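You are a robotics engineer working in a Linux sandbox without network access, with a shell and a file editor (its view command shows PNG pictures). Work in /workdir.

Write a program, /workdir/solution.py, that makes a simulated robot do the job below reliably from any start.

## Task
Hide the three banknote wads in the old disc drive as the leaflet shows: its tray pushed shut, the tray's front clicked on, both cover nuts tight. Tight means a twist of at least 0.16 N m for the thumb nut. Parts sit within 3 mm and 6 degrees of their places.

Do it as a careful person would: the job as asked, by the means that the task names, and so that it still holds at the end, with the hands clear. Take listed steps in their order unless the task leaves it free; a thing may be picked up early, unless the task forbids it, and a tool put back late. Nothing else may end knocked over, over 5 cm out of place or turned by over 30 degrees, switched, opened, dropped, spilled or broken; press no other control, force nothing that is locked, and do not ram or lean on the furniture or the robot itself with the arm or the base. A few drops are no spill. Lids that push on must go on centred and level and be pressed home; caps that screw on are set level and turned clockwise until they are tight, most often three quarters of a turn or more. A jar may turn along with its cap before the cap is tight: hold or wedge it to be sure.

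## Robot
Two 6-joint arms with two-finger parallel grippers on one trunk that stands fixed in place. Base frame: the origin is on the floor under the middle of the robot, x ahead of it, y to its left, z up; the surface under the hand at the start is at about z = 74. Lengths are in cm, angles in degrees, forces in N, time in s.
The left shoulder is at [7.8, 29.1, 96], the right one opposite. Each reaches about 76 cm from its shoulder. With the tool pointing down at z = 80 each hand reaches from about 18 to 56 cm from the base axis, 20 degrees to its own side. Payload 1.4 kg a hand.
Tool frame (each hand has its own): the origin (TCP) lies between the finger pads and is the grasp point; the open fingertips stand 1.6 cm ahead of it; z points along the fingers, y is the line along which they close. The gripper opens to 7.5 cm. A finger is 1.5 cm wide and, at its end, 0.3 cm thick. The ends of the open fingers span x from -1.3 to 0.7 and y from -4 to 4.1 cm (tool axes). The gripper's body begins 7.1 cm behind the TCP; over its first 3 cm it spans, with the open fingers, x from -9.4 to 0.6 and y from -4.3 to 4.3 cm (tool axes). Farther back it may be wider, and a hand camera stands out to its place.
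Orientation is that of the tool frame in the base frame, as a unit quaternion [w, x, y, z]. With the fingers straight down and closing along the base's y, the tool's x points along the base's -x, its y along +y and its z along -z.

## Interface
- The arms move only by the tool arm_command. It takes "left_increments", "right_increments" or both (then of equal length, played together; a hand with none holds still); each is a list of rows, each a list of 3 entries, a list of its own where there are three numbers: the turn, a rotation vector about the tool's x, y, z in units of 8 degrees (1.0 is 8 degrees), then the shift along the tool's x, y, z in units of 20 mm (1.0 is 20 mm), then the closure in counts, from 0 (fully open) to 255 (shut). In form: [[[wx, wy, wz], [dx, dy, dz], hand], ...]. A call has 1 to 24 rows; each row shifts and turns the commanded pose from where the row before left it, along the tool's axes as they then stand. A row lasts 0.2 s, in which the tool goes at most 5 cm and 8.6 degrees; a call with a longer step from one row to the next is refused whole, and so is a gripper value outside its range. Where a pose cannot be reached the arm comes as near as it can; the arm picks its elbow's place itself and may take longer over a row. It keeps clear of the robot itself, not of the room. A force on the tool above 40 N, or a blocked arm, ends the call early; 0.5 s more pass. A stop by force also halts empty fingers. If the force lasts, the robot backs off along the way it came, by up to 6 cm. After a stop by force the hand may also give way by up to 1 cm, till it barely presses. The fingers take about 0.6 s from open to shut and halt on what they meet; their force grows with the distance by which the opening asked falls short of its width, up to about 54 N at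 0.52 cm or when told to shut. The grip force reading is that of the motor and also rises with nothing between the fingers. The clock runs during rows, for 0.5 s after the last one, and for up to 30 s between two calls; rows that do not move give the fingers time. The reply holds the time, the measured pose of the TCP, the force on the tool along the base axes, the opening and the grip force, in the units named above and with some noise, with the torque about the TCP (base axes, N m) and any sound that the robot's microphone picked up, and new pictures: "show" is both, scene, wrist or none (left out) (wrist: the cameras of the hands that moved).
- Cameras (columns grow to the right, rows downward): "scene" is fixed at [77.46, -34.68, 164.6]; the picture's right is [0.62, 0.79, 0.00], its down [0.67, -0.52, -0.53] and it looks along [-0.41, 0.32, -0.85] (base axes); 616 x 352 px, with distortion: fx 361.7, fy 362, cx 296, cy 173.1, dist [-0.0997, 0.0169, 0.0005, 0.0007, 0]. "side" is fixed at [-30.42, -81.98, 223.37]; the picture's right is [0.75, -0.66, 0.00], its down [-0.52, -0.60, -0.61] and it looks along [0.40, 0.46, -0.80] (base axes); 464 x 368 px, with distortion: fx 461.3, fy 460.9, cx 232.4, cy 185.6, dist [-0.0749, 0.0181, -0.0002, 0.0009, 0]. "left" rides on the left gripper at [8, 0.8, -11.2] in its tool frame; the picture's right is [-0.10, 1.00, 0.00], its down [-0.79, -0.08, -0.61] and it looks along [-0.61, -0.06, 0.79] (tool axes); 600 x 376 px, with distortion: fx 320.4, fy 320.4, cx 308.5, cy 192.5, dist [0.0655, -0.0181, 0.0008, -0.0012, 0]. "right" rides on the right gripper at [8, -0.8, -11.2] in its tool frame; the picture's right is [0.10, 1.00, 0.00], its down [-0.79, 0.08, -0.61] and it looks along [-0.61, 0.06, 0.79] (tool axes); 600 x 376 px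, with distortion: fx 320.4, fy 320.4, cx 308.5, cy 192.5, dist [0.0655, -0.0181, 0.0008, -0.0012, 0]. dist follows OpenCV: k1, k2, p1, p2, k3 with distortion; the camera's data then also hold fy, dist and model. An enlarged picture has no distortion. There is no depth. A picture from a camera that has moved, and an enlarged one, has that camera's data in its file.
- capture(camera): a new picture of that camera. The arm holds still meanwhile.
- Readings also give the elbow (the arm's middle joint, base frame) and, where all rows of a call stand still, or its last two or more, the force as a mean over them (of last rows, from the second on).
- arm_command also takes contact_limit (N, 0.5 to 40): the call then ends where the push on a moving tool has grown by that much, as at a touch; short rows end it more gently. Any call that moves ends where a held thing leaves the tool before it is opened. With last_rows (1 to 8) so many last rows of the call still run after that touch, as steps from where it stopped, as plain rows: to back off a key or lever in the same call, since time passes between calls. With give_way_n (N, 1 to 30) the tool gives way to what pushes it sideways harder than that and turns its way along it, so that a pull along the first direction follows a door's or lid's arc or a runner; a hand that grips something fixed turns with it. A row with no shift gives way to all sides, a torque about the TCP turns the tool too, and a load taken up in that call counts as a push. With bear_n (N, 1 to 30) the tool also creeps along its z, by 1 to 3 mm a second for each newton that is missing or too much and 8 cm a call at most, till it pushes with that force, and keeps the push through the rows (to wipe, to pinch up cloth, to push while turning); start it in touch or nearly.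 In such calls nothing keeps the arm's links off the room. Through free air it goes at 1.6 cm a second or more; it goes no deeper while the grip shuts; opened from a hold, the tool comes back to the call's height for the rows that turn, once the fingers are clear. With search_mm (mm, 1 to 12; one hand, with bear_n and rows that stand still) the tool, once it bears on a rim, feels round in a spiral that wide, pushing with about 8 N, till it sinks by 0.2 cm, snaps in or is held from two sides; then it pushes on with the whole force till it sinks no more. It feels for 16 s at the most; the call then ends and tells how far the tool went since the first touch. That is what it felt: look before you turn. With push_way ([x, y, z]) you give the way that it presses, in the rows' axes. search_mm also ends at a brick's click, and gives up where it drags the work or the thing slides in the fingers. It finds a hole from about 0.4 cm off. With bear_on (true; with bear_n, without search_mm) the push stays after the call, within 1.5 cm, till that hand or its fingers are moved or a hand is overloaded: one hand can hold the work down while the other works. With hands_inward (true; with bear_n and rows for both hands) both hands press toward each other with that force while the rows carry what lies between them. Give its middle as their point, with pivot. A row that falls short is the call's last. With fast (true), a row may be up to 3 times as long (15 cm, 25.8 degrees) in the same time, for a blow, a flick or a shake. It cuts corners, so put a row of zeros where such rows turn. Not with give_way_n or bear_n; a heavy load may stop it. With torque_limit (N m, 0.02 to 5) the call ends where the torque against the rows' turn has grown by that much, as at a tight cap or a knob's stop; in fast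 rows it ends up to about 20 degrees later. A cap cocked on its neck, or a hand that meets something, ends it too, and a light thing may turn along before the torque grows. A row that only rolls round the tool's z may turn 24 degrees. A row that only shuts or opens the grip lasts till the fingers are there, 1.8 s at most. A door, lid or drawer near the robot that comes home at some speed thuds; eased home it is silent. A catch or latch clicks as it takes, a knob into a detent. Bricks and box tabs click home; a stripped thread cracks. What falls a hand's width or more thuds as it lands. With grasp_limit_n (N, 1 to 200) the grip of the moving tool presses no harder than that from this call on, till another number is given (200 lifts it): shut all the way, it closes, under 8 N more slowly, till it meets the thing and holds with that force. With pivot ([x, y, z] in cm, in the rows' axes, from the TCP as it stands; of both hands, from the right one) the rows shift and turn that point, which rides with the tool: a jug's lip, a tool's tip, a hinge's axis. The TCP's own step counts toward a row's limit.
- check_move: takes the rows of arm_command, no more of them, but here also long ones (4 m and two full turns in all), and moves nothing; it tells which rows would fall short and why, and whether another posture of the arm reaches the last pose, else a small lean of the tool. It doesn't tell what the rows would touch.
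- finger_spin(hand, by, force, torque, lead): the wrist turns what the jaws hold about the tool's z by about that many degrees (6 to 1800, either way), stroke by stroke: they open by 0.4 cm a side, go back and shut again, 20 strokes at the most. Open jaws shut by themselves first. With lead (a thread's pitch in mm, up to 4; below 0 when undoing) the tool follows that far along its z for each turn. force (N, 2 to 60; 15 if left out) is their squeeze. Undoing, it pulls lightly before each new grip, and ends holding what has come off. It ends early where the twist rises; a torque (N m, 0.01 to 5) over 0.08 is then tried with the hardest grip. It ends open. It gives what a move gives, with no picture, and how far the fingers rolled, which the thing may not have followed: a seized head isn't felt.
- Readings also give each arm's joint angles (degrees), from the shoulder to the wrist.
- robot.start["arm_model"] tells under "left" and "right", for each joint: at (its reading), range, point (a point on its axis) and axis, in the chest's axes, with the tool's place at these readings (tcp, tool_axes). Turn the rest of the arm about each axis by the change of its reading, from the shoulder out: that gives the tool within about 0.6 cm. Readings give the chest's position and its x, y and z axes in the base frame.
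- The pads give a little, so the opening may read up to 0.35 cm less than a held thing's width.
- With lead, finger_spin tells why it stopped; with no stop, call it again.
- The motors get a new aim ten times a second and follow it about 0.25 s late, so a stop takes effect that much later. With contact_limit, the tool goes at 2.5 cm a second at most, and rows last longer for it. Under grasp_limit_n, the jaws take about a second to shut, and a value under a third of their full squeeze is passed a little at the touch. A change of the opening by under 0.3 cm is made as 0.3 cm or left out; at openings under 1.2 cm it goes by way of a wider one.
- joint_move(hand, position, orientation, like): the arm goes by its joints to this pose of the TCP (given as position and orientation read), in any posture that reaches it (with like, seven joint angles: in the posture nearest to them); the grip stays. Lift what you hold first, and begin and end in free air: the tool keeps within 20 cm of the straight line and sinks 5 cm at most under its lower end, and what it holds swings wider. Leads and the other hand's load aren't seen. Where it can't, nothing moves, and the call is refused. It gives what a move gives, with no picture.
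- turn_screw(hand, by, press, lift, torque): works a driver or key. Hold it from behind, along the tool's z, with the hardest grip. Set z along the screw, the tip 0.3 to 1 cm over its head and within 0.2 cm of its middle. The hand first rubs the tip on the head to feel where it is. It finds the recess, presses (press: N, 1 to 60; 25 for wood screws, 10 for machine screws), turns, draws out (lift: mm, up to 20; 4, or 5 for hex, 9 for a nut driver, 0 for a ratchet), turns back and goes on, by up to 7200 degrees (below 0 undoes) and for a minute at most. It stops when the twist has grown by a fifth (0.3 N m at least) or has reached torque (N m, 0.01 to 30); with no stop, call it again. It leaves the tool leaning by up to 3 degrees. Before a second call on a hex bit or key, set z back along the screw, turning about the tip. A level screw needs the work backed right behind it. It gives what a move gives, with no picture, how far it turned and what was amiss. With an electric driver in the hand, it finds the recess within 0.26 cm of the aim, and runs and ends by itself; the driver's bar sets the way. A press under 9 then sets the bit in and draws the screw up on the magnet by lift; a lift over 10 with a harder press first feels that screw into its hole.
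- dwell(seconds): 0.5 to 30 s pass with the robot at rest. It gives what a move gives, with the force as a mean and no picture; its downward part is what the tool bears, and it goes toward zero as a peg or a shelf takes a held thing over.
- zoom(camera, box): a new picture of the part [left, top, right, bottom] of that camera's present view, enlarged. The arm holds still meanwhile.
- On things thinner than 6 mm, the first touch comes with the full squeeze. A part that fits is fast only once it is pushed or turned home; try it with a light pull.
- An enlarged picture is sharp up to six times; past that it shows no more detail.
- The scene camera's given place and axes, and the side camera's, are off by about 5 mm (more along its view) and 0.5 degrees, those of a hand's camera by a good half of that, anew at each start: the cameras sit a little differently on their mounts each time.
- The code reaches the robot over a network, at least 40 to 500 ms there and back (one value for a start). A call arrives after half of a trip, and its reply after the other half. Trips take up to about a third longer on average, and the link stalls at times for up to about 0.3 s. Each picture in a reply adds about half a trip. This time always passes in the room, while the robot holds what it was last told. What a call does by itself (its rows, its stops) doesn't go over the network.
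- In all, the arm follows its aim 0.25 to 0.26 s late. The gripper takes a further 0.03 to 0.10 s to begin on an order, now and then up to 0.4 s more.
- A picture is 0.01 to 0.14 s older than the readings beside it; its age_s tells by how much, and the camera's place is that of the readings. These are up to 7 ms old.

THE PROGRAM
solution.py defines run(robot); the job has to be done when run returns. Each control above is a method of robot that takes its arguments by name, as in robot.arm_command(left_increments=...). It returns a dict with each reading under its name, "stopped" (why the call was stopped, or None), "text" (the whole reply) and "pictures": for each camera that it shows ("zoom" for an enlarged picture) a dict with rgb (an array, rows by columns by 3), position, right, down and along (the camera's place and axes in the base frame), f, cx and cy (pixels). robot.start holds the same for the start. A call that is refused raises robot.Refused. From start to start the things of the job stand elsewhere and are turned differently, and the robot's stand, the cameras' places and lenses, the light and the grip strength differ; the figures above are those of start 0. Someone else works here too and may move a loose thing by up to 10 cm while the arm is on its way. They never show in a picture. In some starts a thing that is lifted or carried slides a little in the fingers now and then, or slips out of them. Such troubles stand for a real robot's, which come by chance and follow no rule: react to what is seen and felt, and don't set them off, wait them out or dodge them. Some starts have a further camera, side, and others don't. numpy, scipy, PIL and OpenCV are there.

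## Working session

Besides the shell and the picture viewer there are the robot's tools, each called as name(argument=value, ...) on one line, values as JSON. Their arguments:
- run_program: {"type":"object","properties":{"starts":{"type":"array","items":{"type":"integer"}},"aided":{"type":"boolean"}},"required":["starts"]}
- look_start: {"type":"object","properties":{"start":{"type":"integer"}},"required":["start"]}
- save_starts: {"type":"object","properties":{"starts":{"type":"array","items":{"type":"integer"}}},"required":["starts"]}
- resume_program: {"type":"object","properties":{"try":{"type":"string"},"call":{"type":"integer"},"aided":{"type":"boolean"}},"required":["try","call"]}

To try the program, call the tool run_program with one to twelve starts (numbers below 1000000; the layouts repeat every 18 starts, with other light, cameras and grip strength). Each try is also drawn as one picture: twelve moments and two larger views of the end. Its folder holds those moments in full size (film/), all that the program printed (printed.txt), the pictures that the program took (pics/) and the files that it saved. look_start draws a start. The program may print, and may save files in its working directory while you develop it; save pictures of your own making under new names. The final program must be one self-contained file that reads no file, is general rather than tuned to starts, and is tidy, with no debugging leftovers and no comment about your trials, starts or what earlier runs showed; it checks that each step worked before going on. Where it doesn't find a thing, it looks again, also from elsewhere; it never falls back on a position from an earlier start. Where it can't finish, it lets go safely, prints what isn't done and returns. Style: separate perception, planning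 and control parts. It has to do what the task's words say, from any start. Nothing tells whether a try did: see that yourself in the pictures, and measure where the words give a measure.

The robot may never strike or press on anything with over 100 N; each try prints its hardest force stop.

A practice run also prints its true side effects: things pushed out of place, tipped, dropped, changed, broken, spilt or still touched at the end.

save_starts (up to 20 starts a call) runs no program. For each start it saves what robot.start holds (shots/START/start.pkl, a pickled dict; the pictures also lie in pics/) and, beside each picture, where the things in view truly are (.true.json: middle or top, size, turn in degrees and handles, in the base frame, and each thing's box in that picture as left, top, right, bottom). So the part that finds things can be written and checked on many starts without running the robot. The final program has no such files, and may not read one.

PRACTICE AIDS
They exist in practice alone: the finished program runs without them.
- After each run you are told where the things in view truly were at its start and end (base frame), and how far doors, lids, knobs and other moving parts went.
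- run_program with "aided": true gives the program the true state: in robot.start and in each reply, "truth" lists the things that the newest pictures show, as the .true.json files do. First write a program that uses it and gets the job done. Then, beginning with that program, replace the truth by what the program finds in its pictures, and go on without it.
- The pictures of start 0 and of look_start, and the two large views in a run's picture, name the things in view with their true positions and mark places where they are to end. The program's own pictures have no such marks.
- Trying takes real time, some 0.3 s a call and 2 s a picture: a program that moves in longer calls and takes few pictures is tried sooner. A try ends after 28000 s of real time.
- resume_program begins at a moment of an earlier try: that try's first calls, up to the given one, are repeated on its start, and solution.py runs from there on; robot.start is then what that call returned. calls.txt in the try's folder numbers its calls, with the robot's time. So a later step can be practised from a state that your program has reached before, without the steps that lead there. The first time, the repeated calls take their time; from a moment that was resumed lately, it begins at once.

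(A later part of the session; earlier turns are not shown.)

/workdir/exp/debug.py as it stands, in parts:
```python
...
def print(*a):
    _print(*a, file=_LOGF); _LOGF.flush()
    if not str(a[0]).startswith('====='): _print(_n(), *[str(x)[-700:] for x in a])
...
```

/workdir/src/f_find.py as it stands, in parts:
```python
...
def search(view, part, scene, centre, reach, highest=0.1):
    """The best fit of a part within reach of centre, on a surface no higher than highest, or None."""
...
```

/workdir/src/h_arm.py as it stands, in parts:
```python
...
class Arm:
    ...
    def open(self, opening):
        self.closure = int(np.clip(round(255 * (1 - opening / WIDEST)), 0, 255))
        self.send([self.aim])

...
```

```bash
cd /workdir && sed -n 1,260p runs/035_start59/log.txt | cut -c1-190
```

```text
===== 7 cover on call 427 cpu 1
 427  seat cover
 427    fetch cover
 427      transfer cover -> (<left p45 h-90 w1.82> [0.00 0.12 3.00 y-0.0 t0.0] True) (0) 
 427      pick cover <left p45 h-90 w1.82>
 430        look left 0.66 [ 0.03 -0.08  0.45 -0.29 -0.17 -0.06] card:0.24/1 wad:0.62/28 front:0.73/30 cover:0.93/84[1.98 25.18 -0.04 y0.1 t0.1] nut:0.08/1 nut:0.37/1
 432        look left 0.72 [ 0.07  0.05  0.01  0.1  -0.25 -0.05] wad:0.79/18 front:0.86/31 cover:0.90/106[1.97 25.16 -0.03 y-0.1 t0.2]
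 434        settle [1.98 25.93 4.90 y-90.1 t135.0] 0.15 -> None (1) [ 0.07 -0.05  0.01 -0.05 -0.08  0.03]
 436        look left 0.73 [ 0.01 -0.01  0.   -0.   -0.09  0.01] wad:0.56/8 front:0.91/23 cover:0.79/71[1.99 25.18 -0.03 y-0.2 t0.2]
 437        settle [2.00 25.95 3.10 y-90.2 t135.1] 0.09 2.00 -> None (1) [-0.07  0.02  0.16 -0.02  0.    0.06]
 438        shut 50 -> None (1) (1.94, 45.3)
 440        look left 0.64 [-0.02 -0.   -0.01  0.01  0.05 -0.  ] wad:0.81/12 front:0.83/12 cover*:0.79/55[1.65 25.26 1.39 y-0.4 t1.7]
 440      pick  -> True (13) 
 440    fetch  -> [0.00 0.12 3.00 y-0.0 t0.0] (13) 
 440    insert cover [0.00 0.12 3.00 y-0.0 t0.0] 0.17
 440      line_up cover [0.00 0.12 3.00 y-0.0 t0.0] [[-6.   0.   3.2] [ 0.   0.   3. ] [ 0.   0.   1.5]]
 442        look left 0.31 [-0.    0.04 -0.04  0.09  0.02  0.03] front:0.72/8 cover*:0.76/38[-6.55 0.69 5.94 y0.0 t2.2]
 444        settle [-6.03 1.01 9.21 y-89.9 t135.0] 0.15 12.63 3 -> None (2) [ 0.02 -0.1   0.12 -0.58 -0.01 -0.24]
 445        look left 0.28 [0. 0. 0. 0. 0. 0.] cover*:0.59/31[-6.04 0.39 6.01 y0.3 t0.8]
 447        settle [-0.03 1.00 9.00 y-89.8 t135.0] 0.15 12.63 3 -> None (2) [-0.01 -0.07 -0.21 -0.    0.   -0.15]
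 448        look left 0.00 [0. 0. 0. 0. 0. 0.] 
 451        settle [-0.03 1.00 7.50 y-89.8 t135.0] 0.15 12.63 3 -> None (3) [-0.02  0.01  0.13 -0.36 -0.43  0.1 ]
 452        look left 0.00 [0. 0. 0. 0. 0. 0.] cover*:0.72/21[-0.02 0.12 4.33 y-0.0 t0.6]
 472      lower [-0.03 1.00 5.90 y-89.8 t135.0] 12.63 -> 0.22 (20) [-0.25  0.03 -0.22  0.06 -0.41  0.06]
 472    insert  -> True (32) 
 472    release cover
 476    look left 0.55 [-0.08  0.09 -0.14  0.24  0.29  0.04] cover:0.40/83[0.48 -0.29 3.66 y0.7 t3.4] nut:0.76/11 nut:0.81/10
 476    find (View) cover Scene [ 0.46 -0.25] 12 5.50 -> False (0) ('[0.46 -0.25 3.67 y-0.2 t0.7]', array([ 0.2 , -0.23], dtype=float32))
 476    fetch cover
 476      recover cover
 476        view_from [[ -3.87 -13.25   0.  ] [ -3.87  12.75   0.  ] [  4.8  -13.25   0.  ] [  4.8   12.75   0.  ]] [-9.19 -0.25 24.14] None
 480          look right 0.23 [0. 0. 0. 0. 0. 0.] 
 480        view_from  -> View (4) 
 480        find (View) cover Scene (0.46 -0.25) (14 21) 5.50 -> True (0) ('[-0.36 0.48 3.08 y0.4 t0.1]', array([ 0.2 , -0.23], dtype=float32))
 480      transfer cover -> (<right p-20 h-90 w1.82> [0.00 0.12 3.00 y-0.0 t0.0] True) (0) 
 480      pick cover <right p-20 h-90 w1.82>
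 482        look right 0.78 [ 0.18 -0.01 -0.01 -0.04 -0.4  -0.09] front:0.30/7 cover:0.86/102[-0.13 0.32 3.10 y0.0 t0.1]
 484        look right 0.84 [ 0.03  0.03  0.06  0.07 -0.08 -0.01] cover:0.88/77[-0.08 0.29 3.09 y0.0 t0.2]
 485        settle [-0.09 -0.09 8.09 y-90.0 t160.0] 0.15 -> None (0) [ 0.06 -0.08  0.01  0.02 -0.17  0.11]
 487        look right 0.85 [ 0.02 -0.01  0.02 -0.03 -0.03 -0.03] cover:0.88/85[-0.07 0.29 3.09 y0.1 t0.2]
 489        settle [-0.08 -0.09 6.29 y-89.9 t159.9] 0.09 2.00 -> None (2) [ 0.02 -0.05 -0.    0.03  0.08 -0.16]
 490        shut 50 -> None (1) (1.97, 46.1)
 492        look right 0.81 [ 0.02 -0.02 -0.06 -0.03 -0.06 -0.02] cover*:0.88/66[-0.27 0.23 4.39 y0.1 t0.8]
 492      pick  -> True (12) 
 492    fetch  -> [0.00 0.12 3.00 y-0.0 t0.0] (16) 
 492    insert cover [0.00 0.12 3.00 y-0.0 t0.0] 0.17
 492      line_up cover [0.00 0.12 3.00 y-0.0 t0.0] [[-6.   0.   3.2] [ 0.   0.   3. ] [ 0.   0.   1.5]]
 494        look right 0.68 [-0.12 -0.03 -0.09 -0.24  0.15  0.26] card:0.65/12 cover*:0.80/60[-6.60 -0.19 6.72 y0.2 t1.6]
 497        settle [-6.02 -0.23 9.26 y-89.9 t160.0] 0.15 12.63 3 -> None (3) [-0.04  0.17  0.07  0.14  0.36  0.18]
 498        look right 0.79 [ 0.03 -0.02  0.03 -0.07 -0.08 -0.01] card:0.59/7 cover*:0.86/59[-5.98 0.03 6.21 y-0.0 t0.4]
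 500        settle [-0.02 -0.23 9.05 y-89.9 t160.0] 0.15 12.63 3 -> None (2) [0.05 0.06 0.16 0.63 0.04 0.04]
 501        look right 0.71 [ 0.13 -0.03  0.01 -0.06 -0.31 -0.06] cover*:0.83/45[0.10 -0.13 5.91 y-0.3 t0.7]
 503        settle [-0.02 -0.23 7.55 y-89.9 t160.0] 0.15 12.63 3 -> None (2) [ 0.03 -0.    0.1   0.45 -0.41 -0.07]
 504        look right 0.71 [ 0.06 -0.    0.03  0.06 -0.09 -0.1 ] cover*:0.86/66[0.14 0.13 4.46 y0.0 t0.1]
 505        settle [-0.02 -0.23 7.56 y-89.9 t160.1] 0.06 12.63 -> None (1) [-0.03 -0.02  0.03  0.27 -0.36  0.07]
 506        look right 0.67 [ 0.01 -0.01 -0.01 -0.01 -0.01 -0.03] cover*:0.86/66[0.04 0.08 4.42 y-0.1 t0.4]
 509        settle [-0.02 -0.23 7.57 y-89.9 t160.1] 0.06 12.63 -> None (3) [-0.04  0.01  0.03  0.24 -0.36 -0.09]
 510        look right 0.67 [ 0.01 -0.01 -0.01 -0.02 -0.   -0.03] cover*:0.86/66[0.03 0.09 4.42 y0.0 t0.3]
 525      lower [-0.02 -0.23 5.97 y-89.9 t160.2] 12.63 -> 1.29 (15) [-0.14  0.1  -1.29 -0.21 -0.12  0.03]
 526      line_up cover [-0.04 0.16 3.00 y-0.0 t0.0] [[0.  0.  1.5]]
 527        look right 0.72 [-0.02 -0.01 -0.03 -0.04  0.06 -0.01] cover*:0.86/66[0.05 0.03 4.62 y0.1 t0.4]
 528        settle [-0.06 -0.19 7.57 y-89.9 t160.1] 0.15 12.63 3 -> None (1) [ 0.07 -0.01  0.07 -0.02 -0.56 -0.13]
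 529        look right 0.81 [ 0.03 -0.01  0.01  0.   -0.05 -0.04] cover*:0.86/66[-0.13 0.20 4.44 y0.1 t0.5]
 537        settle [-0.06 -0.19 7.56 y-89.9 t160.1] 0.06 12.63 -> None (8) [-0.03 -0.    0.05  0.28 -0.16 -0.15]
 538        look right 0.77 [ 0.01 -0.    0.01  0.01 -0.02 -0.04] cover*:0.86/66[-0.06 0.17 4.38 y0.1 t0.3]
 559      lower [-0.06 -0.19 5.97 y-89.9 t160.1] 12.63 -> 0.28 (21) [ 0.02  0.04 -0.28 -0.14 -0.09  0.2 ]
 560      line_up cover [0.01 0.04 3.00 y-0.0 t0.0] [[0.  0.  1.5]]
 561        look right 0.80 [-0.02 -0.   -0.02 -0.02  0.06  0.  ] cover*:0.87/66[-0.09 0.16 3.64 y-0.1 t0.3]
 562        settle [-0.01 -0.31 7.56 y-89.9 t160.1] 0.15 12.63 3 -> None (1) [-0.   -0.13 -0.06 -0.16 -0.01  0.06]
 563        look right 0.74 [-0.01 -0.   -0.   -0.01  0.03 -0.01] cover*:0.84/66[0.10 0.18 4.69 y-0.1 t0.3]
 573        settle [-0.01 -0.31 7.56 y-89.9 t160.1] 0.06 12.63 -> None (10) [ 0.07  0.04  0.05 -0.14  0.27  0.16]
 574        look right 0.73 [-0.01  0.   -0.    0.    0.04 -0.  ] cover*:0.87/66[-0.04 -0.03 4.49 y-0.0 t0.3]
 577        settle [-0.01 -0.31 7.56 y-89.9 t160.1] 0.06 12.63 -> None (3) [ 0.05  0.02 -0.02 -0.05  0.27  0.05]
 578        look right 0.74 [-0.    0.    0.01  0.01  0.01  0.  ] cover*:0.86/66[0.01 -0.01 4.63 y-0.1 t0.4]
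 591      lower [-0.01 -0.31 5.96 y-89.9 t160.1] 12.63 -> 1.28 (13) [ 0.03 -0.02 -1.28 -0.1  -0.02 -0.02]
 592      line_up cover [0.06 0.20 3.00 y-0.0 t0.0] [[0.  0.  1.5]]
 593        look right 0.75 [ 0.01  0.    0.01  0.01 -0.03 -0.01] cover*:0.86/66[-0.03 -0.05 4.71 y0.0 t0.2]
 594        settle [0.04 -0.15 7.56 y-89.8 t160.1] 0.15 12.63 3 -> None (1) [ 0.04  0.01 -0.26 -0.05  0.04 -0.07]
 595        look right 0.72 [ 0.01 -0.01 -0.   -0.01 -0.03 -0.01] cover*:0.82/66[0.11 0.10 4.79 y-0.0 t0.3]
 605        settle [0.04 -0.15 7.57 y-89.8 t160.1] 0.06 12.63 -> None (10) [ 0.11  0.04  0.14  0.03 -0.07  0.12]
 606        look right 0.73 [ 0.03 -0.    0.02  0.01 -0.05 -0.03] cover*:0.87/66[0.01 0.11 4.38 y-0.1 t0.0]
 610        settle [0.04 -0.15 7.56 y-89.8 t160.1] 0.06 12.63 -> None (4) [-0.02 -0.02 -0.02  0.04 -0.02  0.01]
 611        look right 0.73 [ 0.01 -0.    0.    0.   -0.03 -0.02] cover*:0.84/66[0.15 0.12 4.53 y-0.1 t0.0]
 612        settle [0.04 -0.15 7.56 y-89.8 t160.1] 0.06 12.63 -> None (1) [ 0.    0.03  0.04  0.04  0.04 -0.08]
 620      lower [0.04 -0.15 5.96 y-89.8 t160.1] 12.63 -> 1.29 (8) [ 0.01 -0.03 -1.29 -0.14 -0.11  0.01]
 621      line_up cover [-0.12 0.10 3.00 y-0.0 t0.0] [[0.  0.  1.5]]
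 622        look right 0.73 [ 0.01 -0.01 -0.02 -0.01 -0.03 -0.01] cover*:0.86/66[0.01 0.17 4.66 y-0.1 t0.4]
 623        settle [-0.14 -0.25 7.56 y-89.8 t160.1] 0.15 12.63 3 -> None (1) [ 0.02 -0.03  0.13  0.18 -0.65 -0.1 ]
 624        look right 0.81 [-0.01 -0.01 -0.03 -0.01  0.02 -0.01] cover*:0.87/66[-0.09 -0.01 4.57 y0.2 t0.6]
 631        settle [-0.14 -0.25 7.56 y-89.8 t160.1] 0.06 12.63 -> None (7) [-0.03  0.02  0.06  0.06 -0.22  0.  ]
 632        look right 0.82 [ 0.03 -0.    0.02  0.01 -0.06 -0.02] cover*:0.87/66[-0.15 0.15 4.33 y0.0 t0.3]
 641      lower [-0.14 -0.25 5.96 y-89.8 t160.0] 12.63 -> 1.21 (9) [ 0.02 -0.14 -1.21 -0.15  0.03 -0.31]
 642      line_up cover [0.11 0.05 3.00 y-0.0 t0.0] [[0.  0.  1.5]]
 643        look right 0.79 [ 0.01 -0.    0.01 -0.   -0.   -0.02] cover*:0.86/66[-0.16 0.25 4.54 y0.3 t0.2]
 646        settle [0.09 -0.30 7.57 y-89.8 t160.1] 0.15 12.63 3 -> None (3) [-0.07 -0.08  0.04 -0.11  0.25  0.11]
 647        look right 0.71 [-0.   -0.   -0.01 -0.    0.01  0.  ] cover*:0.83/66[0.23 0.09 4.49 y-0.2 t0.4]
 653        settle [0.09 -0.30 7.57 y-89.8 t160.0] 0.06 12.63 -> None (6) [-0.02 -0.05 -0.01 -0.08  0.26 -0.06]
 654        look right 0.71 [-0.   -0.   -0.01  0.    0.01 -0.  ] cover*:0.83/66[0.19 0.05 4.57 y0.0 t0.3]
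 662      lower [0.09 -0.30 5.97 y-89.8 t160.0] 12.63 -> 1.29 (8) [-0.02 -0.07 -1.29 -0.01 -0.2  -0.19]
 663      line_up cover [-0.04 0.26 3.00 y-0.0 t0.0] [[0.  0.  1.5]]
 664        look right 0.73 [ 0.01 -0.01 -0.02 -0.01 -0.04  0.  ] cover*:0.83/66[0.14 -0.00 4.76 y-0.0 t0.3]
 665        settle [-0.06 -0.09 7.57 y-89.8 t160.0] 0.15 12.63 3 -> None (1) [-0.05  0.07 -0.07  0.02 -0.35 -0.04]
 666        look right 0.72 [ 0.01 -0.    0.01 -0.01 -0.03 -0.02] cover*:0.86/67[-0.03 0.19 4.44 y0.1 t0.5]
 669        settle [-0.06 -0.09 7.57 y-89.8 t160.0] 0.06 12.63 -> None (3) [ 0.01  0.02  0.05  0.09 -0.27 -0.05]
 670        look right 0.73 [ 0.01  0.    0.03  0.   -0.01 -0.01] cover*:0.86/67[0.01 0.21 4.48 y0.0 t0.2]
 671        settle [-0.06 -0.09 7.57 y-89.8 t160.0] 0.06 12.63 -> None (1) [-0.01  0.01 -0.04  0.13 -0.23 -0.13]
 672        look right 0.76 [-0.   -0.   -0.01 -0.    0.01 -0.01] cover*:0.86/67[-0.03 0.16 4.47 y0.0 t0.4]
 680        settle [-0.06 -0.09 7.57 y-89.8 t160.0] 0.06 12.63 -> None (8) [-0.05  0.01 -0.05 -0.13 -0.04  0.03]
 700      lower [-0.06 -0.09 5.97 y-89.8 t160.0] 12.63 -> 0.30 (20) [ 0.06 -0.03 -0.3   0.09 -0.64 -0.16]
 701      line_up cover [-0.07 -0.02 3.00 y-0.0 t0.0] [[0.  0.  1.5]]
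 702        look right 0.80 [ 0.   -0.   -0.02 -0.   -0.01 -0.01] cover*:0.87/66[-0.12 0.35 3.91 y0.0 t0.9]
 704        settle [-0.10 -0.37 7.56 y-89.8 t160.0] 0.15 12.63 3 -> None (2) [-0.02 -0.13  0.04  0.11 -0.47 -0.05]
 705        look right 0.82 [-0.01  0.    0.    0.01  0.02 -0.  ] cover*:0.87/66[-0.09 0.11 4.42 y0.1 t0.6]
 710        settle [-0.10 -0.37 7.56 y-89.8 t160.0] 0.06 12.63 -> None (5) [ 0.02 -0.03  0.01  0.24 -0.4   0.05]
 711        look right 0.81 [-0.    0.    0.01  0.    0.01  0.01] cover*:0.87/66[-0.11 -0.07 4.50 y-0.1 t0.5]
 735      lower [-0.10 -0.37 5.96 y-89.8 t160.0] 12.63 -> 0.88 (24) [ 0.02 -0.1  -0.88 -0.26 -0.03 -0.07]
 736      line_up cover [0.16 0.18 3.00 y-0.0 t0.0] [[0.  0.  1.5]]
 737        look right 0.73 [-0.01  0.    0.01  0.01  0.02 -0.01] cover*:0.85/66[0.09 0.15 4.58 y0.0 t0.5]
 737        settle [0.14 -0.17 7.56 y-89.8 t160.0] 0.15 12.63 3 -> None (0) [ 0.08  0.05 -0.07 -0.36  0.33 -0.04]
 738        look right 0.73 [-0.   -0.   -0.01 -0.01  0.01  0.  ] cover*:0.86/66[-0.02 0.18 4.64 y0.0 t0.4]
 745        settle [0.14 -0.17 7.56 y-89.8 t160.0] 0.06 12.63 -> None (7) [ 0.02 -0.03 -0.04  0.16  0.13  0.  ]
 746        look right 0.67 [ 0.03 -0.   -0.    0.01 -0.07 -0.01] cover*:0.82/66[0.17 0.24 4.62 y-0.0 t0.2]
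 748        settle [0.14 -0.17 7.56 y-89.8 t160.0] 0.06 12.63 -> None (2) [ 0.05 -0.01 -0.05  0.02  0.02  0.01]
 749        look right 0.72 [ 0.01 -0.    0.01  0.01 -0.01 -0.02] cover*:0.84/66[0.12 0.19 4.53 y0.1 t0.1]
 756      lower [0.13 -0.17 5.96 y-89.8 t160.0] 12.63 -> 1.31 (7) [ 0.05 -0.14 -1.31 -0.12 -0.15 -0.19]
 757      line_up cover [-0.17 0.19 3.00 y-0.0 t0.0] [[0.  0.  1.5]]
 758        look right 0.72 [ 0.01 -0.   -0.   -0.01 -0.02 -0.01] cover*:0.87/66[0.06 0.25 4.44 y0.1 t0.3]
 759        settle [-0.19 -0.16 7.56 y-89.8 t160.0] 0.15 12.63 3 -> None (1) [ 0.08 -0.02  0.11  0.07 -0.92 -0.33]
 760        look right 0.81 [ 0.01 -0.01 -0.    0.   -0.01 -0.03] cover*:0.87/66[-0.29 0.23 4.40 y0.3 t0.8]
 770        settle [-0.19 -0.16 7.56 y-89.8 t160.0] 0.06 12.63 -> None (10) [ 0.01 -0.02  0.03  0.17 -0.54 -0.12]
 771        look right 0.79 [ 0.   -0.   -0.   -0.01 -0.   -0.03] cover*:0.87/66[-0.09 0.22 4.46 y0.2 t0.4]
 777        settle [-0.19 -0.16 7.56 y-89.8 t160.0] 0.06 12.63 -> None (6) [ 0.02 -0.    0.04  0.05 -0.38 -0.11]
 778        look right 0.81 [ 0.02 -0.    0.01  0.   -0.03 -0.02] cover*:0.87/66[-0.18 0.19 4.44 y0.1 t0.3]
 799      lower [-0.19 -0.16 5.96 y-89.8 t160.0] 12.63 -> 0.12 (21) [-0.06 -0.06 -0.12 -0.03 -0.05 -0.17]
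 799    insert  -> True (307) 
 799    release cover
 803    look right 0.84 [ 0.02  0.02  0.04  0.03 -0.04 -0.01] cover:0.90/83[-0.06 0.33 3.10 y0.0 t0.6]
===== 8 first nut tight call 803 cpu 19
 803  screw_on thumb nut
 803    start_thread thumb nut
 803      fetch thumb nut
 803        transfer thumb nut -> (<right p25 h-60 w2.3> [-5.20 8.70 4.40 y120.0 t0.0] True) (0) 
 803        pick thumb nut <right p25 h-60 w2.3>
 806          look right 0.72 [-0.09  0.04 -0.1   0.01  0.36  0.08] front:0.85/49 cover:0.90/32 nut:0.81/31[-12.40 -15.51 -0.01 y-0.0 t0.0] nut:0.79/27
 808          look right 0.72 [ 0.02  0.02 -0.06 -0.02  0.04 -0.01] front:0.80/48 cover:0.89/25 nut:0.83/33[-12.41 -15.51 -0.01 y-0.0 t0.0] nut:0.71/26
 812          settle [-12.64 -15.11 3.80 y-60.0 t155.0] 0.15 -> None (3) [ 0.1  -0.01  0.19 -0.06 -0.37  0.13]
 814          look right 0.70 [ 0.01 -0.01 -0.04  0.02  0.04 -0.04] front:0.68/44 cover:0.88/21 nut:0.74/36[-12.41 -15.50 0.00 y-0.0 t0.1] nut:0.76/10
 817          settle [-12.64 -15.10 2.01 y-60.0 t154.9] 0.09 2.00 -> None (3) [-0.    0.03  0.01  0.01  0.06 -0.09]
 818          shut 60 -> None (1) (2.27, 58.0)
 820          look right 0.72 [ 0.03  0.05  0.   -0.01 -0.06  0.07] front:0.86/49 cover:0.91/26 nut*:0.83/26[-12.23 -15.43 2.56 y0.0 t0.3] nut:0.78/29
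 820        pick  -> True (17) 
 820      fetch  -> [-5.20 8.70 4.40 y120.0 t0.0] (17) 
 820      line_up thumb nut [-5.20 8.70 4.40 y120.0 t0.0] [[0.   0.   2.2 ] [0.   0.   1.25]]
 823        look right 0.66 [-0.1   0.03  0.03 -0.12  0.06  0.1 ] cover:0.79/70 nut*:0.84/24[-5.28 8.63 7.69 y120.1 t0.1]
 825        settle [-5.40 8.35 8.52 y60.1 t155.8] 0.15 1.16 3 -> None (2) [ 0.01  0.09  0.06  0.1  -0.31  0.03]
 826        look right 0.65 [-0.05  0.05  0.01  0.01  0.03  0.04] cover:0.79/73 nut*:0.85/24[-5.07 8.76 6.74 y120.0 t0.4]
 828        settle [-5.39 8.37 7.57 y60.1 t156.0] 0.15 1.16 3 -> None (2) [ 0.03  0.05  0.14  0.45 -0.49  0.09]
 829        look right 0.67 [ 0.04 -0.05  0.01 -0.05 -0.06 -0.07] cover:0.81/68 nut*:0.81/24[-5.25 8.64 5.50 y119.9 t0.7]
 829      try_thread thumb nut [-5.20 8.70 4.40 y120.0 t0.0]
 841        lower [-5.39 8.36 6.82 y60.1 t156.0] 0 0.06 -> 0.14 (12) [ 0.08 -0.02 -0.14  0.12 -0.29 -0.02]
 853        is_tied  -> True (4) 
 853      try_thread  -> True (24) 
 853      release thumb nut
 856    run_down thumb nut
 856      stroke thumb nut -> (<left p20 h-0 w2.3> 30 130) (0) 
 860      look left 0.74 [ 0.01  0.01  0.01  0.01 -0.03  0.02] cover:0.87/80 nut:0.82/35[-5.24 8.68 5.01 y0.0 t0.2]
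 863      settle [-5.57 8.49 8.62 y30.0 t160.0] 0.15 1 3 -> None (3) [ 0.05  0.12  0.1   0.02 -0.13  0.18]
 865      look left 0.73 [-0.07 -0.11  0.   -0.05  0.02 -0.13] cover:0.84/74 nut:0.84/36[-5.28 8.68 5.03 y0.0 t0.4]
 869      settle [-5.60 8.49 7.04 y30.0 t160.0] 0.12 1 4 -> None (4) [ 0.11 -0.02  0.08 -0.09 -0.26 -0.06]
 870      shut 30 -> None (1) (2.3, 25.7)
 871      turn_against ([-5.62 8.52 6.89 y24.3 t160.0]) 0.15 -> False (1) twist 0.04
 875      look left 0.73 [0.01 0.09 0.   0.05 0.03 0.08] cover:0.84/72 nut:0.88/37[-5.30 8.62 5.01 y0.0 t0.6]
 876      settle [-5.63 8.43 7.01 y30.0 t160.0] 0.12 1 4 -> None (1) [-0.05 -0.08 -0.07  0.08 -0.06 -0.16]
 877      shut 30 -> None (1) (2.21, 28.4)
 878      turn_against ([-5.64 8.46 6.86 y24.3 t160.0]) 0.15 -> False (1) twist 0.06
 882      look left 0.73 [ 0.    0.02  0.01 -0.01  0.01  0.03] cover:0.87/71 nut:0.86/37[-5.33 8.60 4.98 y0.0 t0.7]
 885      settle [-5.66 8.41 6.99 y30.0 t160.0] 0.12 1 4 -> None (3) [ 0.03 -0.06  0.02  0.18  0.08  0.12]
 886      shut 30 -> None (1) (2.3, 27.4)
 887      turn_against ([-5.67 8.45 6.84 y24.3 t160.0]) 0.15 -> False (1) twist 0.04
 891      look left 0.74 [-0.01 -0.04 -0.01 -0.02 -0.   -0.04] cover:0.88/73 nut:0.83/37[-5.36 8.64 4.97 y0.0 t0.7]
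 892      settle [-5.68 8.45 6.98 y30.0 t160.0] 0.12 1 4 -> None (1) [ 0.   -0.01  0.04 -0.1  -0.11  0.02]
 893      shut 30 -> None (1) (2.24, 28.4)
 894      turn_against ([-5.70 8.49 6.83 y24.3 t160.0]) 0.15 -> False (1) twist 0.05
 898      look left 0.73 [ 0.04 -0.    0.02 -0.05 -0.06  0.03] cover:0.88/70 nut:0.87/37[-5.37 8.63 4.94 y0.0 t0.8]
 899      settle [-5.69 8.45 6.94 y30.0 t160.0] 0.12 1 4 -> None (1) [-0.07 -0.06 -0.07  0.14 -0.1  -0.02]
 900      shut 30 -> None (1) (2.3, 27.6)
 901      turn_against ([-5.71 8.48 6.79 y24.3 t160.0]) 0.15 -> False (1) twist 0.06
 905      look left 0.73 [ 0.01 -0.    0.03  0.02 -0.05 -0.01] cover:0.87/70 nut:0.89/37[-5.39 8.64 4.89 y0.0 t0.8]
 907      settle [-5.72 8.45 6.89 y30.0 t160.0] 0.12 1 4 -> None (2) [-0.06  0.02  0.05 -0.14  0.03 -0.03]
 908      shut 30 -> None (1) (2.27, 28.3)
 909      turn_against ([-5.74 8.49 6.74 y24.3 t160.0]) 0.15 -> False (1) twist 0.06
 913      look left 0.74 [ 0.    0.03 -0.02  0.02  0.02  0.02] cover:0.88/70 nut:0.89/37[-5.38 8.60 4.87 y0.0 t0.9]
 916      settle [-5.71 8.41 6.88 y30.0 t160.0] 0.12 1 4 -> None (3) [ 0.01  0.01  0.01 -0.05 -0.12 -0.09]
 917      shut 30 -> None (1) (2.24, 28.6)
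 918      turn_against ([-5.72 8.44 6.73 y24.3 t160.0]) 0.15 -> False (1) twist 0.09
 922      look left 0.75 [-0.01  0.01 -0.01  0.01  0.03 -0.  ] cover:0.89/74 nut:0.90/36[-5.38 8.58 4.84 y0.0 t0.9]
 922      settle [-5.71 8.40 6.85 y30.0 t160.0] 0.12 1 4 -> None (0) [ 0.03  0.02 -0.16  0.25 -0.03  0.19]
 923      shut 30 -> None (1) (2.3, 28.0)
 924      turn_against ([-5.72 8.43 6.70 y24.3 t160.0]) 0.15 -> False (1) twist 0.07
 928      look left 0.75 [-0.01  0.02  0.    0.01  0.02  0.02] cover:0.89/71 nut:0.89/37[-5.38 8.56 4.80 y0.0 t0.9]
 930      settle [-5.70 8.37 6.81 y30.0 t160.0] 0.12 1 4 -> None (2) [-0.02 -0.1   0.07  0.03 -0.29 -0.01]
 931      shut 30 -> None (1) (2.24, 29.1)
 932      turn_against ([-5.72 8.40 6.66 y24.3 t160.0]) 0.15 -> False (1) twist 0.02
 936      look left 0.76 [ 0.02 -0.02  0.01 -0.04 -0.04 -0.01] cover:0.90/73 nut:0.88/37[-5.39 8.59 4.77 y0.0 t1.0]
 936      settle [-5.72 8.40 6.77 y30.0 t160.0] 0.12 1 4 -> None (0) [-0.01  0.01 -0.2   0.15  0.04  0.05]
 937      shut 30 -> None (1) (2.27, 29.0)
 938      turn_against ([-5.73 8.43 6.62 y24.3 t160.0]) 0.15 -> False (1) twist 0.03
 942      look left 0.74 [-0.03  0.01 -0.03  0.04  0.06 -0.01] cover:0.88/71 nut:0.87/37[-5.38 8.59 4.74 y0.0 t1.0]
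 944      settle [-5.70 8.41 6.75 y30.0 t160.0] 0.12 1 4 -> None (2) [-0.02 -0.06  0.03 -0.33 -0.36 -0.04]
 945      shut 30 -> None (1) (2.27, 27.9)
 946      turn_against ([-5.72 8.44 6.60 y24.3 t160.0]) 0.15 -> False (1) twist 0.01
 950      look left 0.75 [ 0.02 -0.02  0.01 -0.   -0.04 -0.01] cover:0.88/72 nut:0.88/37[-5.40 8.62 4.71 y0.0 t1.0]
 950      settle [-5.72 8.43 6.72 y30.0 t160.0] 0.12 1 4 -> None (0) [-0.07  0.01 -0.24  0.03 -0.12  0.02]
 951      shut 30 -> None (1) (2.24, 28.5)
 952      turn_against ([-5.74 8.47 6.57 y24.3 t160.0]) 0.15 -> False (1) twist 0.08
 956      look left 0.74 [ 0.01  0.01  0.01 -0.02 -0.02  0.03] cover:0.88/71 nut:0.88/37[-5.39 8.60 4.67 y0.0 t1.0]
 957      settle [-5.72 8.41 6.68 y30.0 t160.0] 0.12 1 4 -> None (1) [ 0.   -0.04  0.02 -0.07 -0.2  -0.13]
 958      shut 30 -> None (1) (2.3, 25.2)
 959      turn_against ([-5.73 8.44 6.53 y24.3 t160.0]) 0.15 -> False (1) twist 0.04
 963      look left 0.75 [-0.03 -0.02 -0.02  0.03  0.03 -0.05] cover:0.88/72 nut:0.88/37[-5.39 8.65 4.65 y0.0 t1.0]
 964      settle [-5.72 8.46 6.66 y30.0 t160.0] 0.12 1 4 -> None (1) [ 0.05 -0.01 -0.03 -0.26 -0.35 -0.1 ]
 965      shut 30 -> None (1) (2.21, 27.5)
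 966      turn_against ([-5.74 8.49 6.51 y24.3 t160.0]) 0.15 -> False (1) twist 0.05
 970      look left 0.74 [ 0.04 -0.01  0.01 -0.04 -0.07  0.03] cover:0.87/71 nut:0.89/37[-5.40 8.65 4.62 y0.0 t1.0]
 971      settle [-5.73 8.47 6.62 y30.0 t160.0] 0.12 1 4 -> None (1) [ 0.03 -0.05  0.09 -0.14 -0.49 -0.2 ]
 972      shut 30 -> None (1) (2.3, 28.5)
 973      turn_against ([-5.75 8.50 6.47 y24.3 t160.0]) 0.15 -> False (1) twist 0.08
 977      look left 0.74 [ 0.02  0.01  0.01  0.02 -0.04  0.02] cover:0.87/72 nut:0.87/36[-5.41 8.65 4.58 y0.0 t1.0]
 981      settle [-5.73 8.46 6.59 y30.0 t160.0] 0.12 1 4 -> None (4) [ 0.09 -0.05 -0.01 -0.33 -0.33 -0.05]
 982      shut 30 -> None (1) (2.27, 28.1)
 983      turn_against ([-5.75 8.49 6.44 y24.3 t160.0]) 0.15 -> False (1) twist 0.01
 987      look left 0.74 [-0.04 -0.   -0.03  0.03  0.07 -0.04] cover:0.89/74 nut:0.87/36[-5.40 8.66 4.56 y0.0 t1.0]
 988      settle [-5.72 8.47 6.56 y30.0 t160.0] 0.12 1 4 -> None (1) [ 0.06  0.05  0.   -0.2  -0.13 -0.  ]
 989      shut 30 -> None (1) (2.24, 28.8)
 990        STOPPED stopped in row 9 (left hand): the torque grew by the amount asked; the commanded pose is now the measured one
 990      turn_against ([-5.74 8.50 6.41 y24.3 t160.0]) 0.15 -> True (1) twist -0.01
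 994      look left 0.75 [-0.01 -0.01 -0.   -0.02  0.02 -0.01] cover:0.90/74 nut:0.86/37[-5.41 8.66 4.54 y0.0 t1.1]
 996      settle [-5.73 8.48 6.55 y30.0 t160.0] 0.12 1 4 -> None (2) [ 0.03 -0.04  0.07 -0.37 -0.41 -0.12]
 997      shut 60 -> None (1) (2.19, 58.0)
1011      wring [-5.41  8.66  4.54] 0.36 -> 0.41 (14) twist 0.52
===== 9 second nut tight call 1014 cpu 25
1014  screw_on thumb nut
1014    start_thread thumb nut
1014      fetch thumb nut
1014        transfer thumb nut -> (<right p45 h60 w2.3> [5.20 8.70 4.40 y-0.0 t0.0] True) (0) 
1014        pick thumb nut <right p45 h60 w2.3>
1018          look right 0.54 [-0.07  0.11 -0.04  0.19  0.15  0.22] wad:0.00/3 card:0.06/15 front:0.57/66 cover:0.83/41 nut:0.34/9 nut:0.64/36[-14.12 -19.53 -0.00 y0.0 t0.0]
1020          look right 0.56 [ 0.02 -0.03 -0.05 -0.08 -0.02 -0.02] card:0.03/13 front:0.68/41 cover:0.89/29 nut:0.50/9 nut:0.68/34[-14.13 -19.52 0.01 y0.0 t0.0]
1021          settle [-14.52 -20.20 3.69 y60.0 t135.0] 0.15 -> None (0) [ 0.11  0.04  0.11 -0.1  -0.61 -0.08]
1023          look right 0.43 [ 0.   -0.01 -0.03  0.02  0.07 -0.05] wad:0.00/1 card:0.04/18 front:0.61/31 cover:0.86/25 nut:0.42/4 nut:0.64/32[-14.14 -19.52 0.02 y-0.0 t0.0]
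1023          settle [-14.53 -20.19 1.91 y60.0 t135.0] 0.09 2.00 -> None (0) [-0.01 -0.03 -0.16 -0.02 -0.22  0.09]
1024          shut 60 -> None (1) (2.21, 58.4)
1026          look right 0.52 [-0.02  0.02 -0.    0.09  0.01  0.07] wad:0.00/1 card:0.01/20 front:0.69/71 cover:0.78/15 nut*:0.66/24[-13.88 -19.70 2.74 y-0.2 t0.6]
1026        pick  -> True (12) 
1026      fetch  -> [5.20 8.70 4.40 y-0.0 t0.0] (12) 
1026      line_up thumb nut [5.20 8.70 4.40 y-0.0 t0.0] [[0.   0.   2.2 ] [0.   0.   1.25]]
1029        look right 0.77 [ 0.13 -0.19 -0.02 -0.13 -0.08 -0.35] cover:0.76/30 nut:0.75/10 nut*:0.67/24[5.41 8.38 7.63 y-0.4 t0.5]
1032        settle [4.84 8.06 8.64 y59.9 t135.0] 0.15 1.16 3 -> None (3) [-0.02  0.13  0.02  0.11 -0.04  0.13]
1033        look right 0.74 [ 0.01 -0.03  0.03 -0.07 -0.03  0.02] cover:0.72/37 nut:0.71/12 nut*:0.68/24[5.29 8.45 6.66 y-0.2 t0.2]
1036        settle [4.84 8.07 7.68 y59.9 t134.9] 0.15 1.16 3 -> None (3) [ 0.26  0.11  0.27  0.71 -1.16  0.02]
```

```bash
cd /workdir && cat > t_ins.py <<'EOF'
import re,glob,sys
for f in sorted(glob.glob('runs/*/log.txt')):
    L=open(f).read().split('\n')
    out=[];cur=None;grasp=''
    for l in L:
        m=re.search(r'pick (cover|circuit card|thick wad|slim wad|tray front) <(.*?)>',l)
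        if m: grasp=m.group(2)
        m=re.search(r'\d+\s+insert (cover|circuit card|thick wad|slim wad|tray front) ',l)
        if m: cur=[m.group(1),grasp,[]]
        if cur:
            m=re.search(r'line_up .*?\[(\S+) (\S+) ',l)
            if m: aim=(float(m.group(1)),float(m.group(2)))
            m=re.search(r'lower .*-> (\S+) \((\d+)\) \[(.*)\]',l)
            if m:
                o=[float(x) for x in m.group(3).split()]
                cur[2].append('(%.2f,%.2f|%.2f,%.2f)%s'%(*aim,aim[0]-o[0],aim[1]-o[1],m.group(1)))
            if re.search(r'insert  ->',l):
                out.append(cur);cur=None
    if cur: out.append(cur)
    for o in out:
        if o[0]==sys.argv[1]: print(f.split('/')[1],o[1],' '.join(o[2]))
EOF
python3 t_ins.py cover; ls runs/035_start59; cat runs/035_start59/printed.txt | tail
```

```text
028_start10 left p50 h-90 w1.82 (0.00,0.12|0.00,0.08)1.25 (0.00,0.12|-0.02,0.14)1.24 (0.00,0.12|-0.03,0.14)1.26 (0.00,0.12|0.07,0.19)1.58
028_start10 left p50 h-90 w1.82 (0.00,0.12|0.00,0.07)1.56 (0.00,0.12|-0.05,0.01)1.45 (0.00,0.12|-0.08,-0.03)1.21 (0.00,0.12|0.10,0.13)1.17
028_start10 left p50 h-90 w1.82 
028_start11 left p30 h-90 w1.82 (0.00,0.12|-0.02,0.17)0.06
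029_start10 right p35 h90 w1.82 (0.00,0.12|0.00,0.21)0.10
029_start12 left p20 h-90 w1.82 (0.00,0.12|0.10,0.03)0.06
029_start13 left p-20 h90 w1.82 (0.00,0.12|0.01,0.07)0.13
029_start2 left p30 h-90 w1.82 (0.00,0.12|0.16,0.11)0.09
029_start4 left p20 h-90 w1.82 (0.00,0.12|0.16,0.12)0.14
030_start37 left p10 h-90 w1.82 (0.00,0.12|-0.11,0.05)0.10
030_start40 left p-10 h90 w1.82 (0.00,0.12|0.00,0.04)0.14
030_start46 right p35 h90 w1.82 (0.00,0.12|0.11,0.12)0.06
031_start36 left p0 h-90 w1.82 (0.00,0.12|0.13,0.21)0.14
031_start38 left p30 h-90 w1.82 (0.00,0.12|0.03,0.05)0.01
031_start39 left p15 h-90 w1.82 (0.00,0.12|-0.06,0.01)0.11
031_start48 left p20 h-90 w1.82 (0.00,0.12|0.08,0.08)1.24 (-0.04,0.16|-0.17,0.18)0.07
031_start49 left p-20 h90 w1.82 (0.00,0.12|0.03,0.11)0.10
032_start42 left p10 h-90 w1.82 
032_start43 left p10 h-90 w1.82 (0.00,0.12|-0.03,0.00)0.11
032_start44 left p35 h-90 w1.82 (0.00,0.12|0.10,0.19)0.58 (-0.04,0.16|-0.07,0.04)0.83 (0.01,0.04|0.12,0.16)1.00 (0.06,0.20|0.06,0.10)0.90 (-0.12,0.10|-0.07,0.07)0.80 (0.11,0.05|-0.08,-0.07)1.00 (-0.04,0.26|0.01,0.16)0.75 (-0.07,-0.02|-0.04,0.03)1.17 (0.16,0.18|0.14,0.19)0.82 (-0.17,0.19|-0.19,0.05)0.61
032_start44 left p35 h-90 w1.82 (0.00,0.12|0.00,0.07)0.63 (-0.04,0.16|0.04,0.20)0.02
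032_start45 left p25 h-90 w1.82 
033_start61 left p10 h-90 w1.82 (0.00,0.12|0.07,0.11)0.19
033_start62 left p35 h-90 w1.82 (0.00,0.12|0.05,0.09)0.07
033_start63 left p35 h-90 w1.82 (0.00,0.12|-0.01,0.04)0.18
033_start65 left p30 h-90 w1.82 (0.00,0.12|-0.14,0.09)0.02
033_start68 left p-20 h90 w1.82 (0.00,0.12|0.08,0.15)0.94 (-0.04,0.16|-0.04,0.09)0.01
033_start69 left p15 h-90 w1.82 (0.00,0.12|0.08,0.20)0.15
033_start70 left p-20 h90 w1.82 (0.00,0.12|0.16,0.17)0.14
033_start70 right p-20 h-90 w1.82 (0.00,0.12|0.01,0.24)0.09
033_start71 right p35 h90 w1.82 (0.00,0.12|0.08,0.05)0.03
035_start59 left p45 h-90 w1.82 (0.00,0.12|0.25,0.09)0.22
035_start59 right p-20 h-90 w1.82 (0.00,0.12|0.14,0.02)1.29 (-0.04,0.16|-0.06,0.12)0.28 (0.01,0.04|-0.02,0.06)1.28 (0.06,0.20|0.05,0.23)1.29 (-0.12,0.10|-0.14,0.24)1.21 (0.11,0.05|0.13,0.12)1.29 (-0.04,0.26|-0.10,0.29)0.30 (-0.07,-0.02|-0.09,0.08)0.88 (0.16,0.18|0.11,0.32)1.31 (-0.17,0.19|-0.11,0.25)0.12
calls.txt
film
film.png
log.txt
pics
printed.txt
rec.pkl
solution.py
1282 end 1282 cpu 37
```

```bash
cd /workdir && cat t_tr.py t_plan.py ck.py dev.py ed.py; grep -n COVER_PITCHES old/src_ctx11a/*.py
```

```text
from ck import *
for run in sys.argv[1:]:
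    R,S,arms,P=load(run,7);cover=S.parts[5];t=time.time();G,place,final=P.transfer(cover)
    print(run,G.arm.name,G.pitch,G.frame[1,3],yaw_of(G.frame),f(place),final,G.arm.filter.joints(place@G.tool).round(),round(time.time()-t,1))
from dev import *
class R: pass
for s in map(int,sys.argv[1:]):
    st=start(s);T=truth(s);O=np.r_[[x for x in T if x['name']=='old disc drive'][0]['centre'][:2],74.8]
    r=R();r.start=st;arms=[Arm(r,h,pose(O)) for h in ('left','right')];S=Scene(make_parts());P=Planner(arms,S)
    names=['green','green','card','slim','front','cover','nut','nut'];used=[]
    dflt={'card':(4,-33.5),'cover':(2,25.15),'nut':(-14,-19.5),'slim':(-11,-33),'green':(-12.7,30.5)}
    for p,n in zip(S.parts,names):
        c=sorted([t for t in T if n in t['name'] and t not in used],key=lambda t:t['centre'][1])
        if c: t=c[0];used.append(t);xy=np.array(t['centre'][:2])-O[:2];yaw=t['yaw']+90
        else: xy=dflt[n];yaw=0;t={}
        p.pose=flat_pose(*xy,.68 if n in('card','slim') else 0,yaw)
        if n=='front': p.pose=flat_pose(*xy,0,yaw-90)@FACE_UP if t.get('tilt',0)>45 else flat_pose(-14.15,0,.76,180)
        if n in('card','slim'): S.stands.append(p.stand())
    o=[];t=time.time()
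    for p,n in zip(S.parts,names):
        if n=='slim':S.tray_out=0
        x=n
        if n=='front':
            m=p.pose[:3,3];place=flat_pose(0,0,0,yaw_of(p.pose));across=place[:3,0]*-np.sign(place[0,0])
            x+=' views '+''.join((lambda a:a.name[0] if a else '-')(P.viewpoint(p.body().corners(),m+unit(across*side+UP)*22)[0]) for side in (.7,-.7,1.1,-.3))
        if n=='front' and p.rest_at(p.pose) is not UPRIGHT:
            t1=time.time();g,g2,place=P.turn_over(p)
            if g is None:x+=' NOROLL';p.pose=flat_pose(-14.15,0,.76,180)
            else:
                x+=f"\n   over {time.time()-t1:.1f}s {g.arm.name[0]}{g.pitch:+d} y{g.frame[1,3]} {g.arm.filter.joints(p.pose@g.tool).round()} {g.arm.filter.joints(place@g.tool).round()} -> {g2.pitch:+d} {g2.arm.filter.joints(place@g2.tool).round()} @{place[:3,3]+O} z{(place@g.tool)[:3,2]} {(place@g2.tool)[:3,2]}"
                p.grasp=g2;p.pose=inverse(g2.tool);gl=P.goal_in_hand(p);st=P.place_aside(p);p.grasp=None;p.pose=st
                x+=f" direct={gl is not None} aside({st[0,3]:.0f},{st[1,3]:.0f},{yaw_of(st):.0f})\n  "
        for k in range(3):
            g,place,final=P.transfer(p)
            if g is None: x+=' NONE';p.pose=p.goal;break
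            el=[g.arm.filter.joints(Q@g.tool)[2] for Q in (p.pose,place)]
            x+=f" {g.arm.name[0]}{g.pitch:+d}h{yaw_of(place@g.tool):.0f}e{el[0]:.0f}/{el[1]:.0f}"
            p.pose=place
            if final:break
            x+=f"@({place[0,3]:.0f},{place[1,3]:.0f})"
        if n=='nut':g,h,sp=P.stroke(p);x+=f' S{g.arm.name[0]}{g.pitch:+d}h{h}/{sp}'
        o.append(x)
    v=''.join((lambda a:a.name[0] if a else '-')(P.viewpoint(grid((x-6,x+6),(y-18,y+18),[0]),(x,y,0)+unit(np.array([-.4,0,1]))*36,[a])[0]) for x in (-12,2) for a,y in zip(arms,(19,-22)))
    print(s,O[:2],round(time.time()-t),v,' | '.join(o),flush=True)
from dev import *
def load(run,step):
    R=pickle.load(open(f'runs/{run}/rec.pkl','rb'));S=R['check'][step]
    class Rb: pass
    r=Rb();r.start=S['start'];scene=Scene(make_parts());scene.tray_out=S['tray']
    arms=[Arm(r,n,S['world']) for n in ('left','right')]
    for a,s in zip(arms,S['arms']): a.filter.state,a.filter.doubt,a.filter.last=s['f'];vars(a).update(s['v'])
    for p,s in zip(scene.parts,S['parts']): vars(p).update(s)
    scene.stands=[Body(p.stand().shape,T) for p,T in zip(scene.parts[2:4],S['stands'])]
    return R,scene,arms,Planner(arms,scene)
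f=lambda T:f'[{T[0,3]:.2f} {T[1,3]:.2f} {T[2,3]:.2f} y{yaw_of(T):.1f} t{tilt_of(T):.1f}]'
import glob,pickle,time,json,sys
for _f in sorted(glob.glob('/workdir/src/*.py')): exec(compile(open(_f).read(),_f,'exec'))
from vw import sheet,bright
np.set_printoptions(suppress=True,precision=2,linewidth=220)
def start(s): return pickle.load(open(f'/workdir/shots/{s}/start.pkl','rb'))
def read_pose(r,h):
    q=r[h+'_orientation'];return pose(r[h+'_position'],Rotation.from_quat([*q[1:],q[0]]).as_matrix())
def overlay(view,bodies,others=(),s=1,mask=True):
    im=(255*(np.clip(view.rgb,0,255)/255)**.6)
    if mask: im[view.usable==0]*=np.array([1,.8,.8])
    im=cv2.resize(im.astype(np.uint8),None,fx=s,fy=s,interpolation=cv2.INTER_CUBIC)
    scene=[b for b in (*bodies,*others) if b.shape is not None]
    for b in bodies:
        e=b.edges(view,scene)
        px,n,w=e.in_picture(view);t,_,f=e.search(view,1.5)
        for a,b_,c,ww in zip(px,t,f,w):
            ok=c>.3*ww and np.linalg.norm(a-b_)<1.2
            cv2.circle(im,tuple(np.round(((a+.5)*s-.5)*8).astype(int)),7,(0,255,0) if ok else (255,0,0),-1,cv2.LINE_AA,3)
    return im
def truth(s):
    T={}
    for f in glob.glob(f'/workdir/shots/{s}/pics/*.true.json'):
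        for t in json.load(open(f))['things']: T[(t['name'],tuple(t['centre']))]=t
    return list(T.values())
def edit(p,*pairs):
    s=open(p).read()
    for a,b in pairs:
        assert s.count(a)==1,(p,a,s.count(a))
        s=s.replace(a,b)
    open(p,'w').write(s)
def cut(p,a,b,new):
    s=open(p).read();assert s.count(a)==1,(p,a,s.count(a));i=s.index(a);j=s.index(b,i+1) if b else len(s)
    open(p,'w').write(s[:i]+new+s[j:])
old/src_ctx11a/g_plan.py:7:PITCHES, COVER_PITCHES = np.arange(-10, 51, 5), np.arange(-20, 36, 5)
old/src_ctx11a/g_plan.py:90:        return self.grasps(part.holds, COVER_PITCHES if part.shape is COVER else PITCHES)
```

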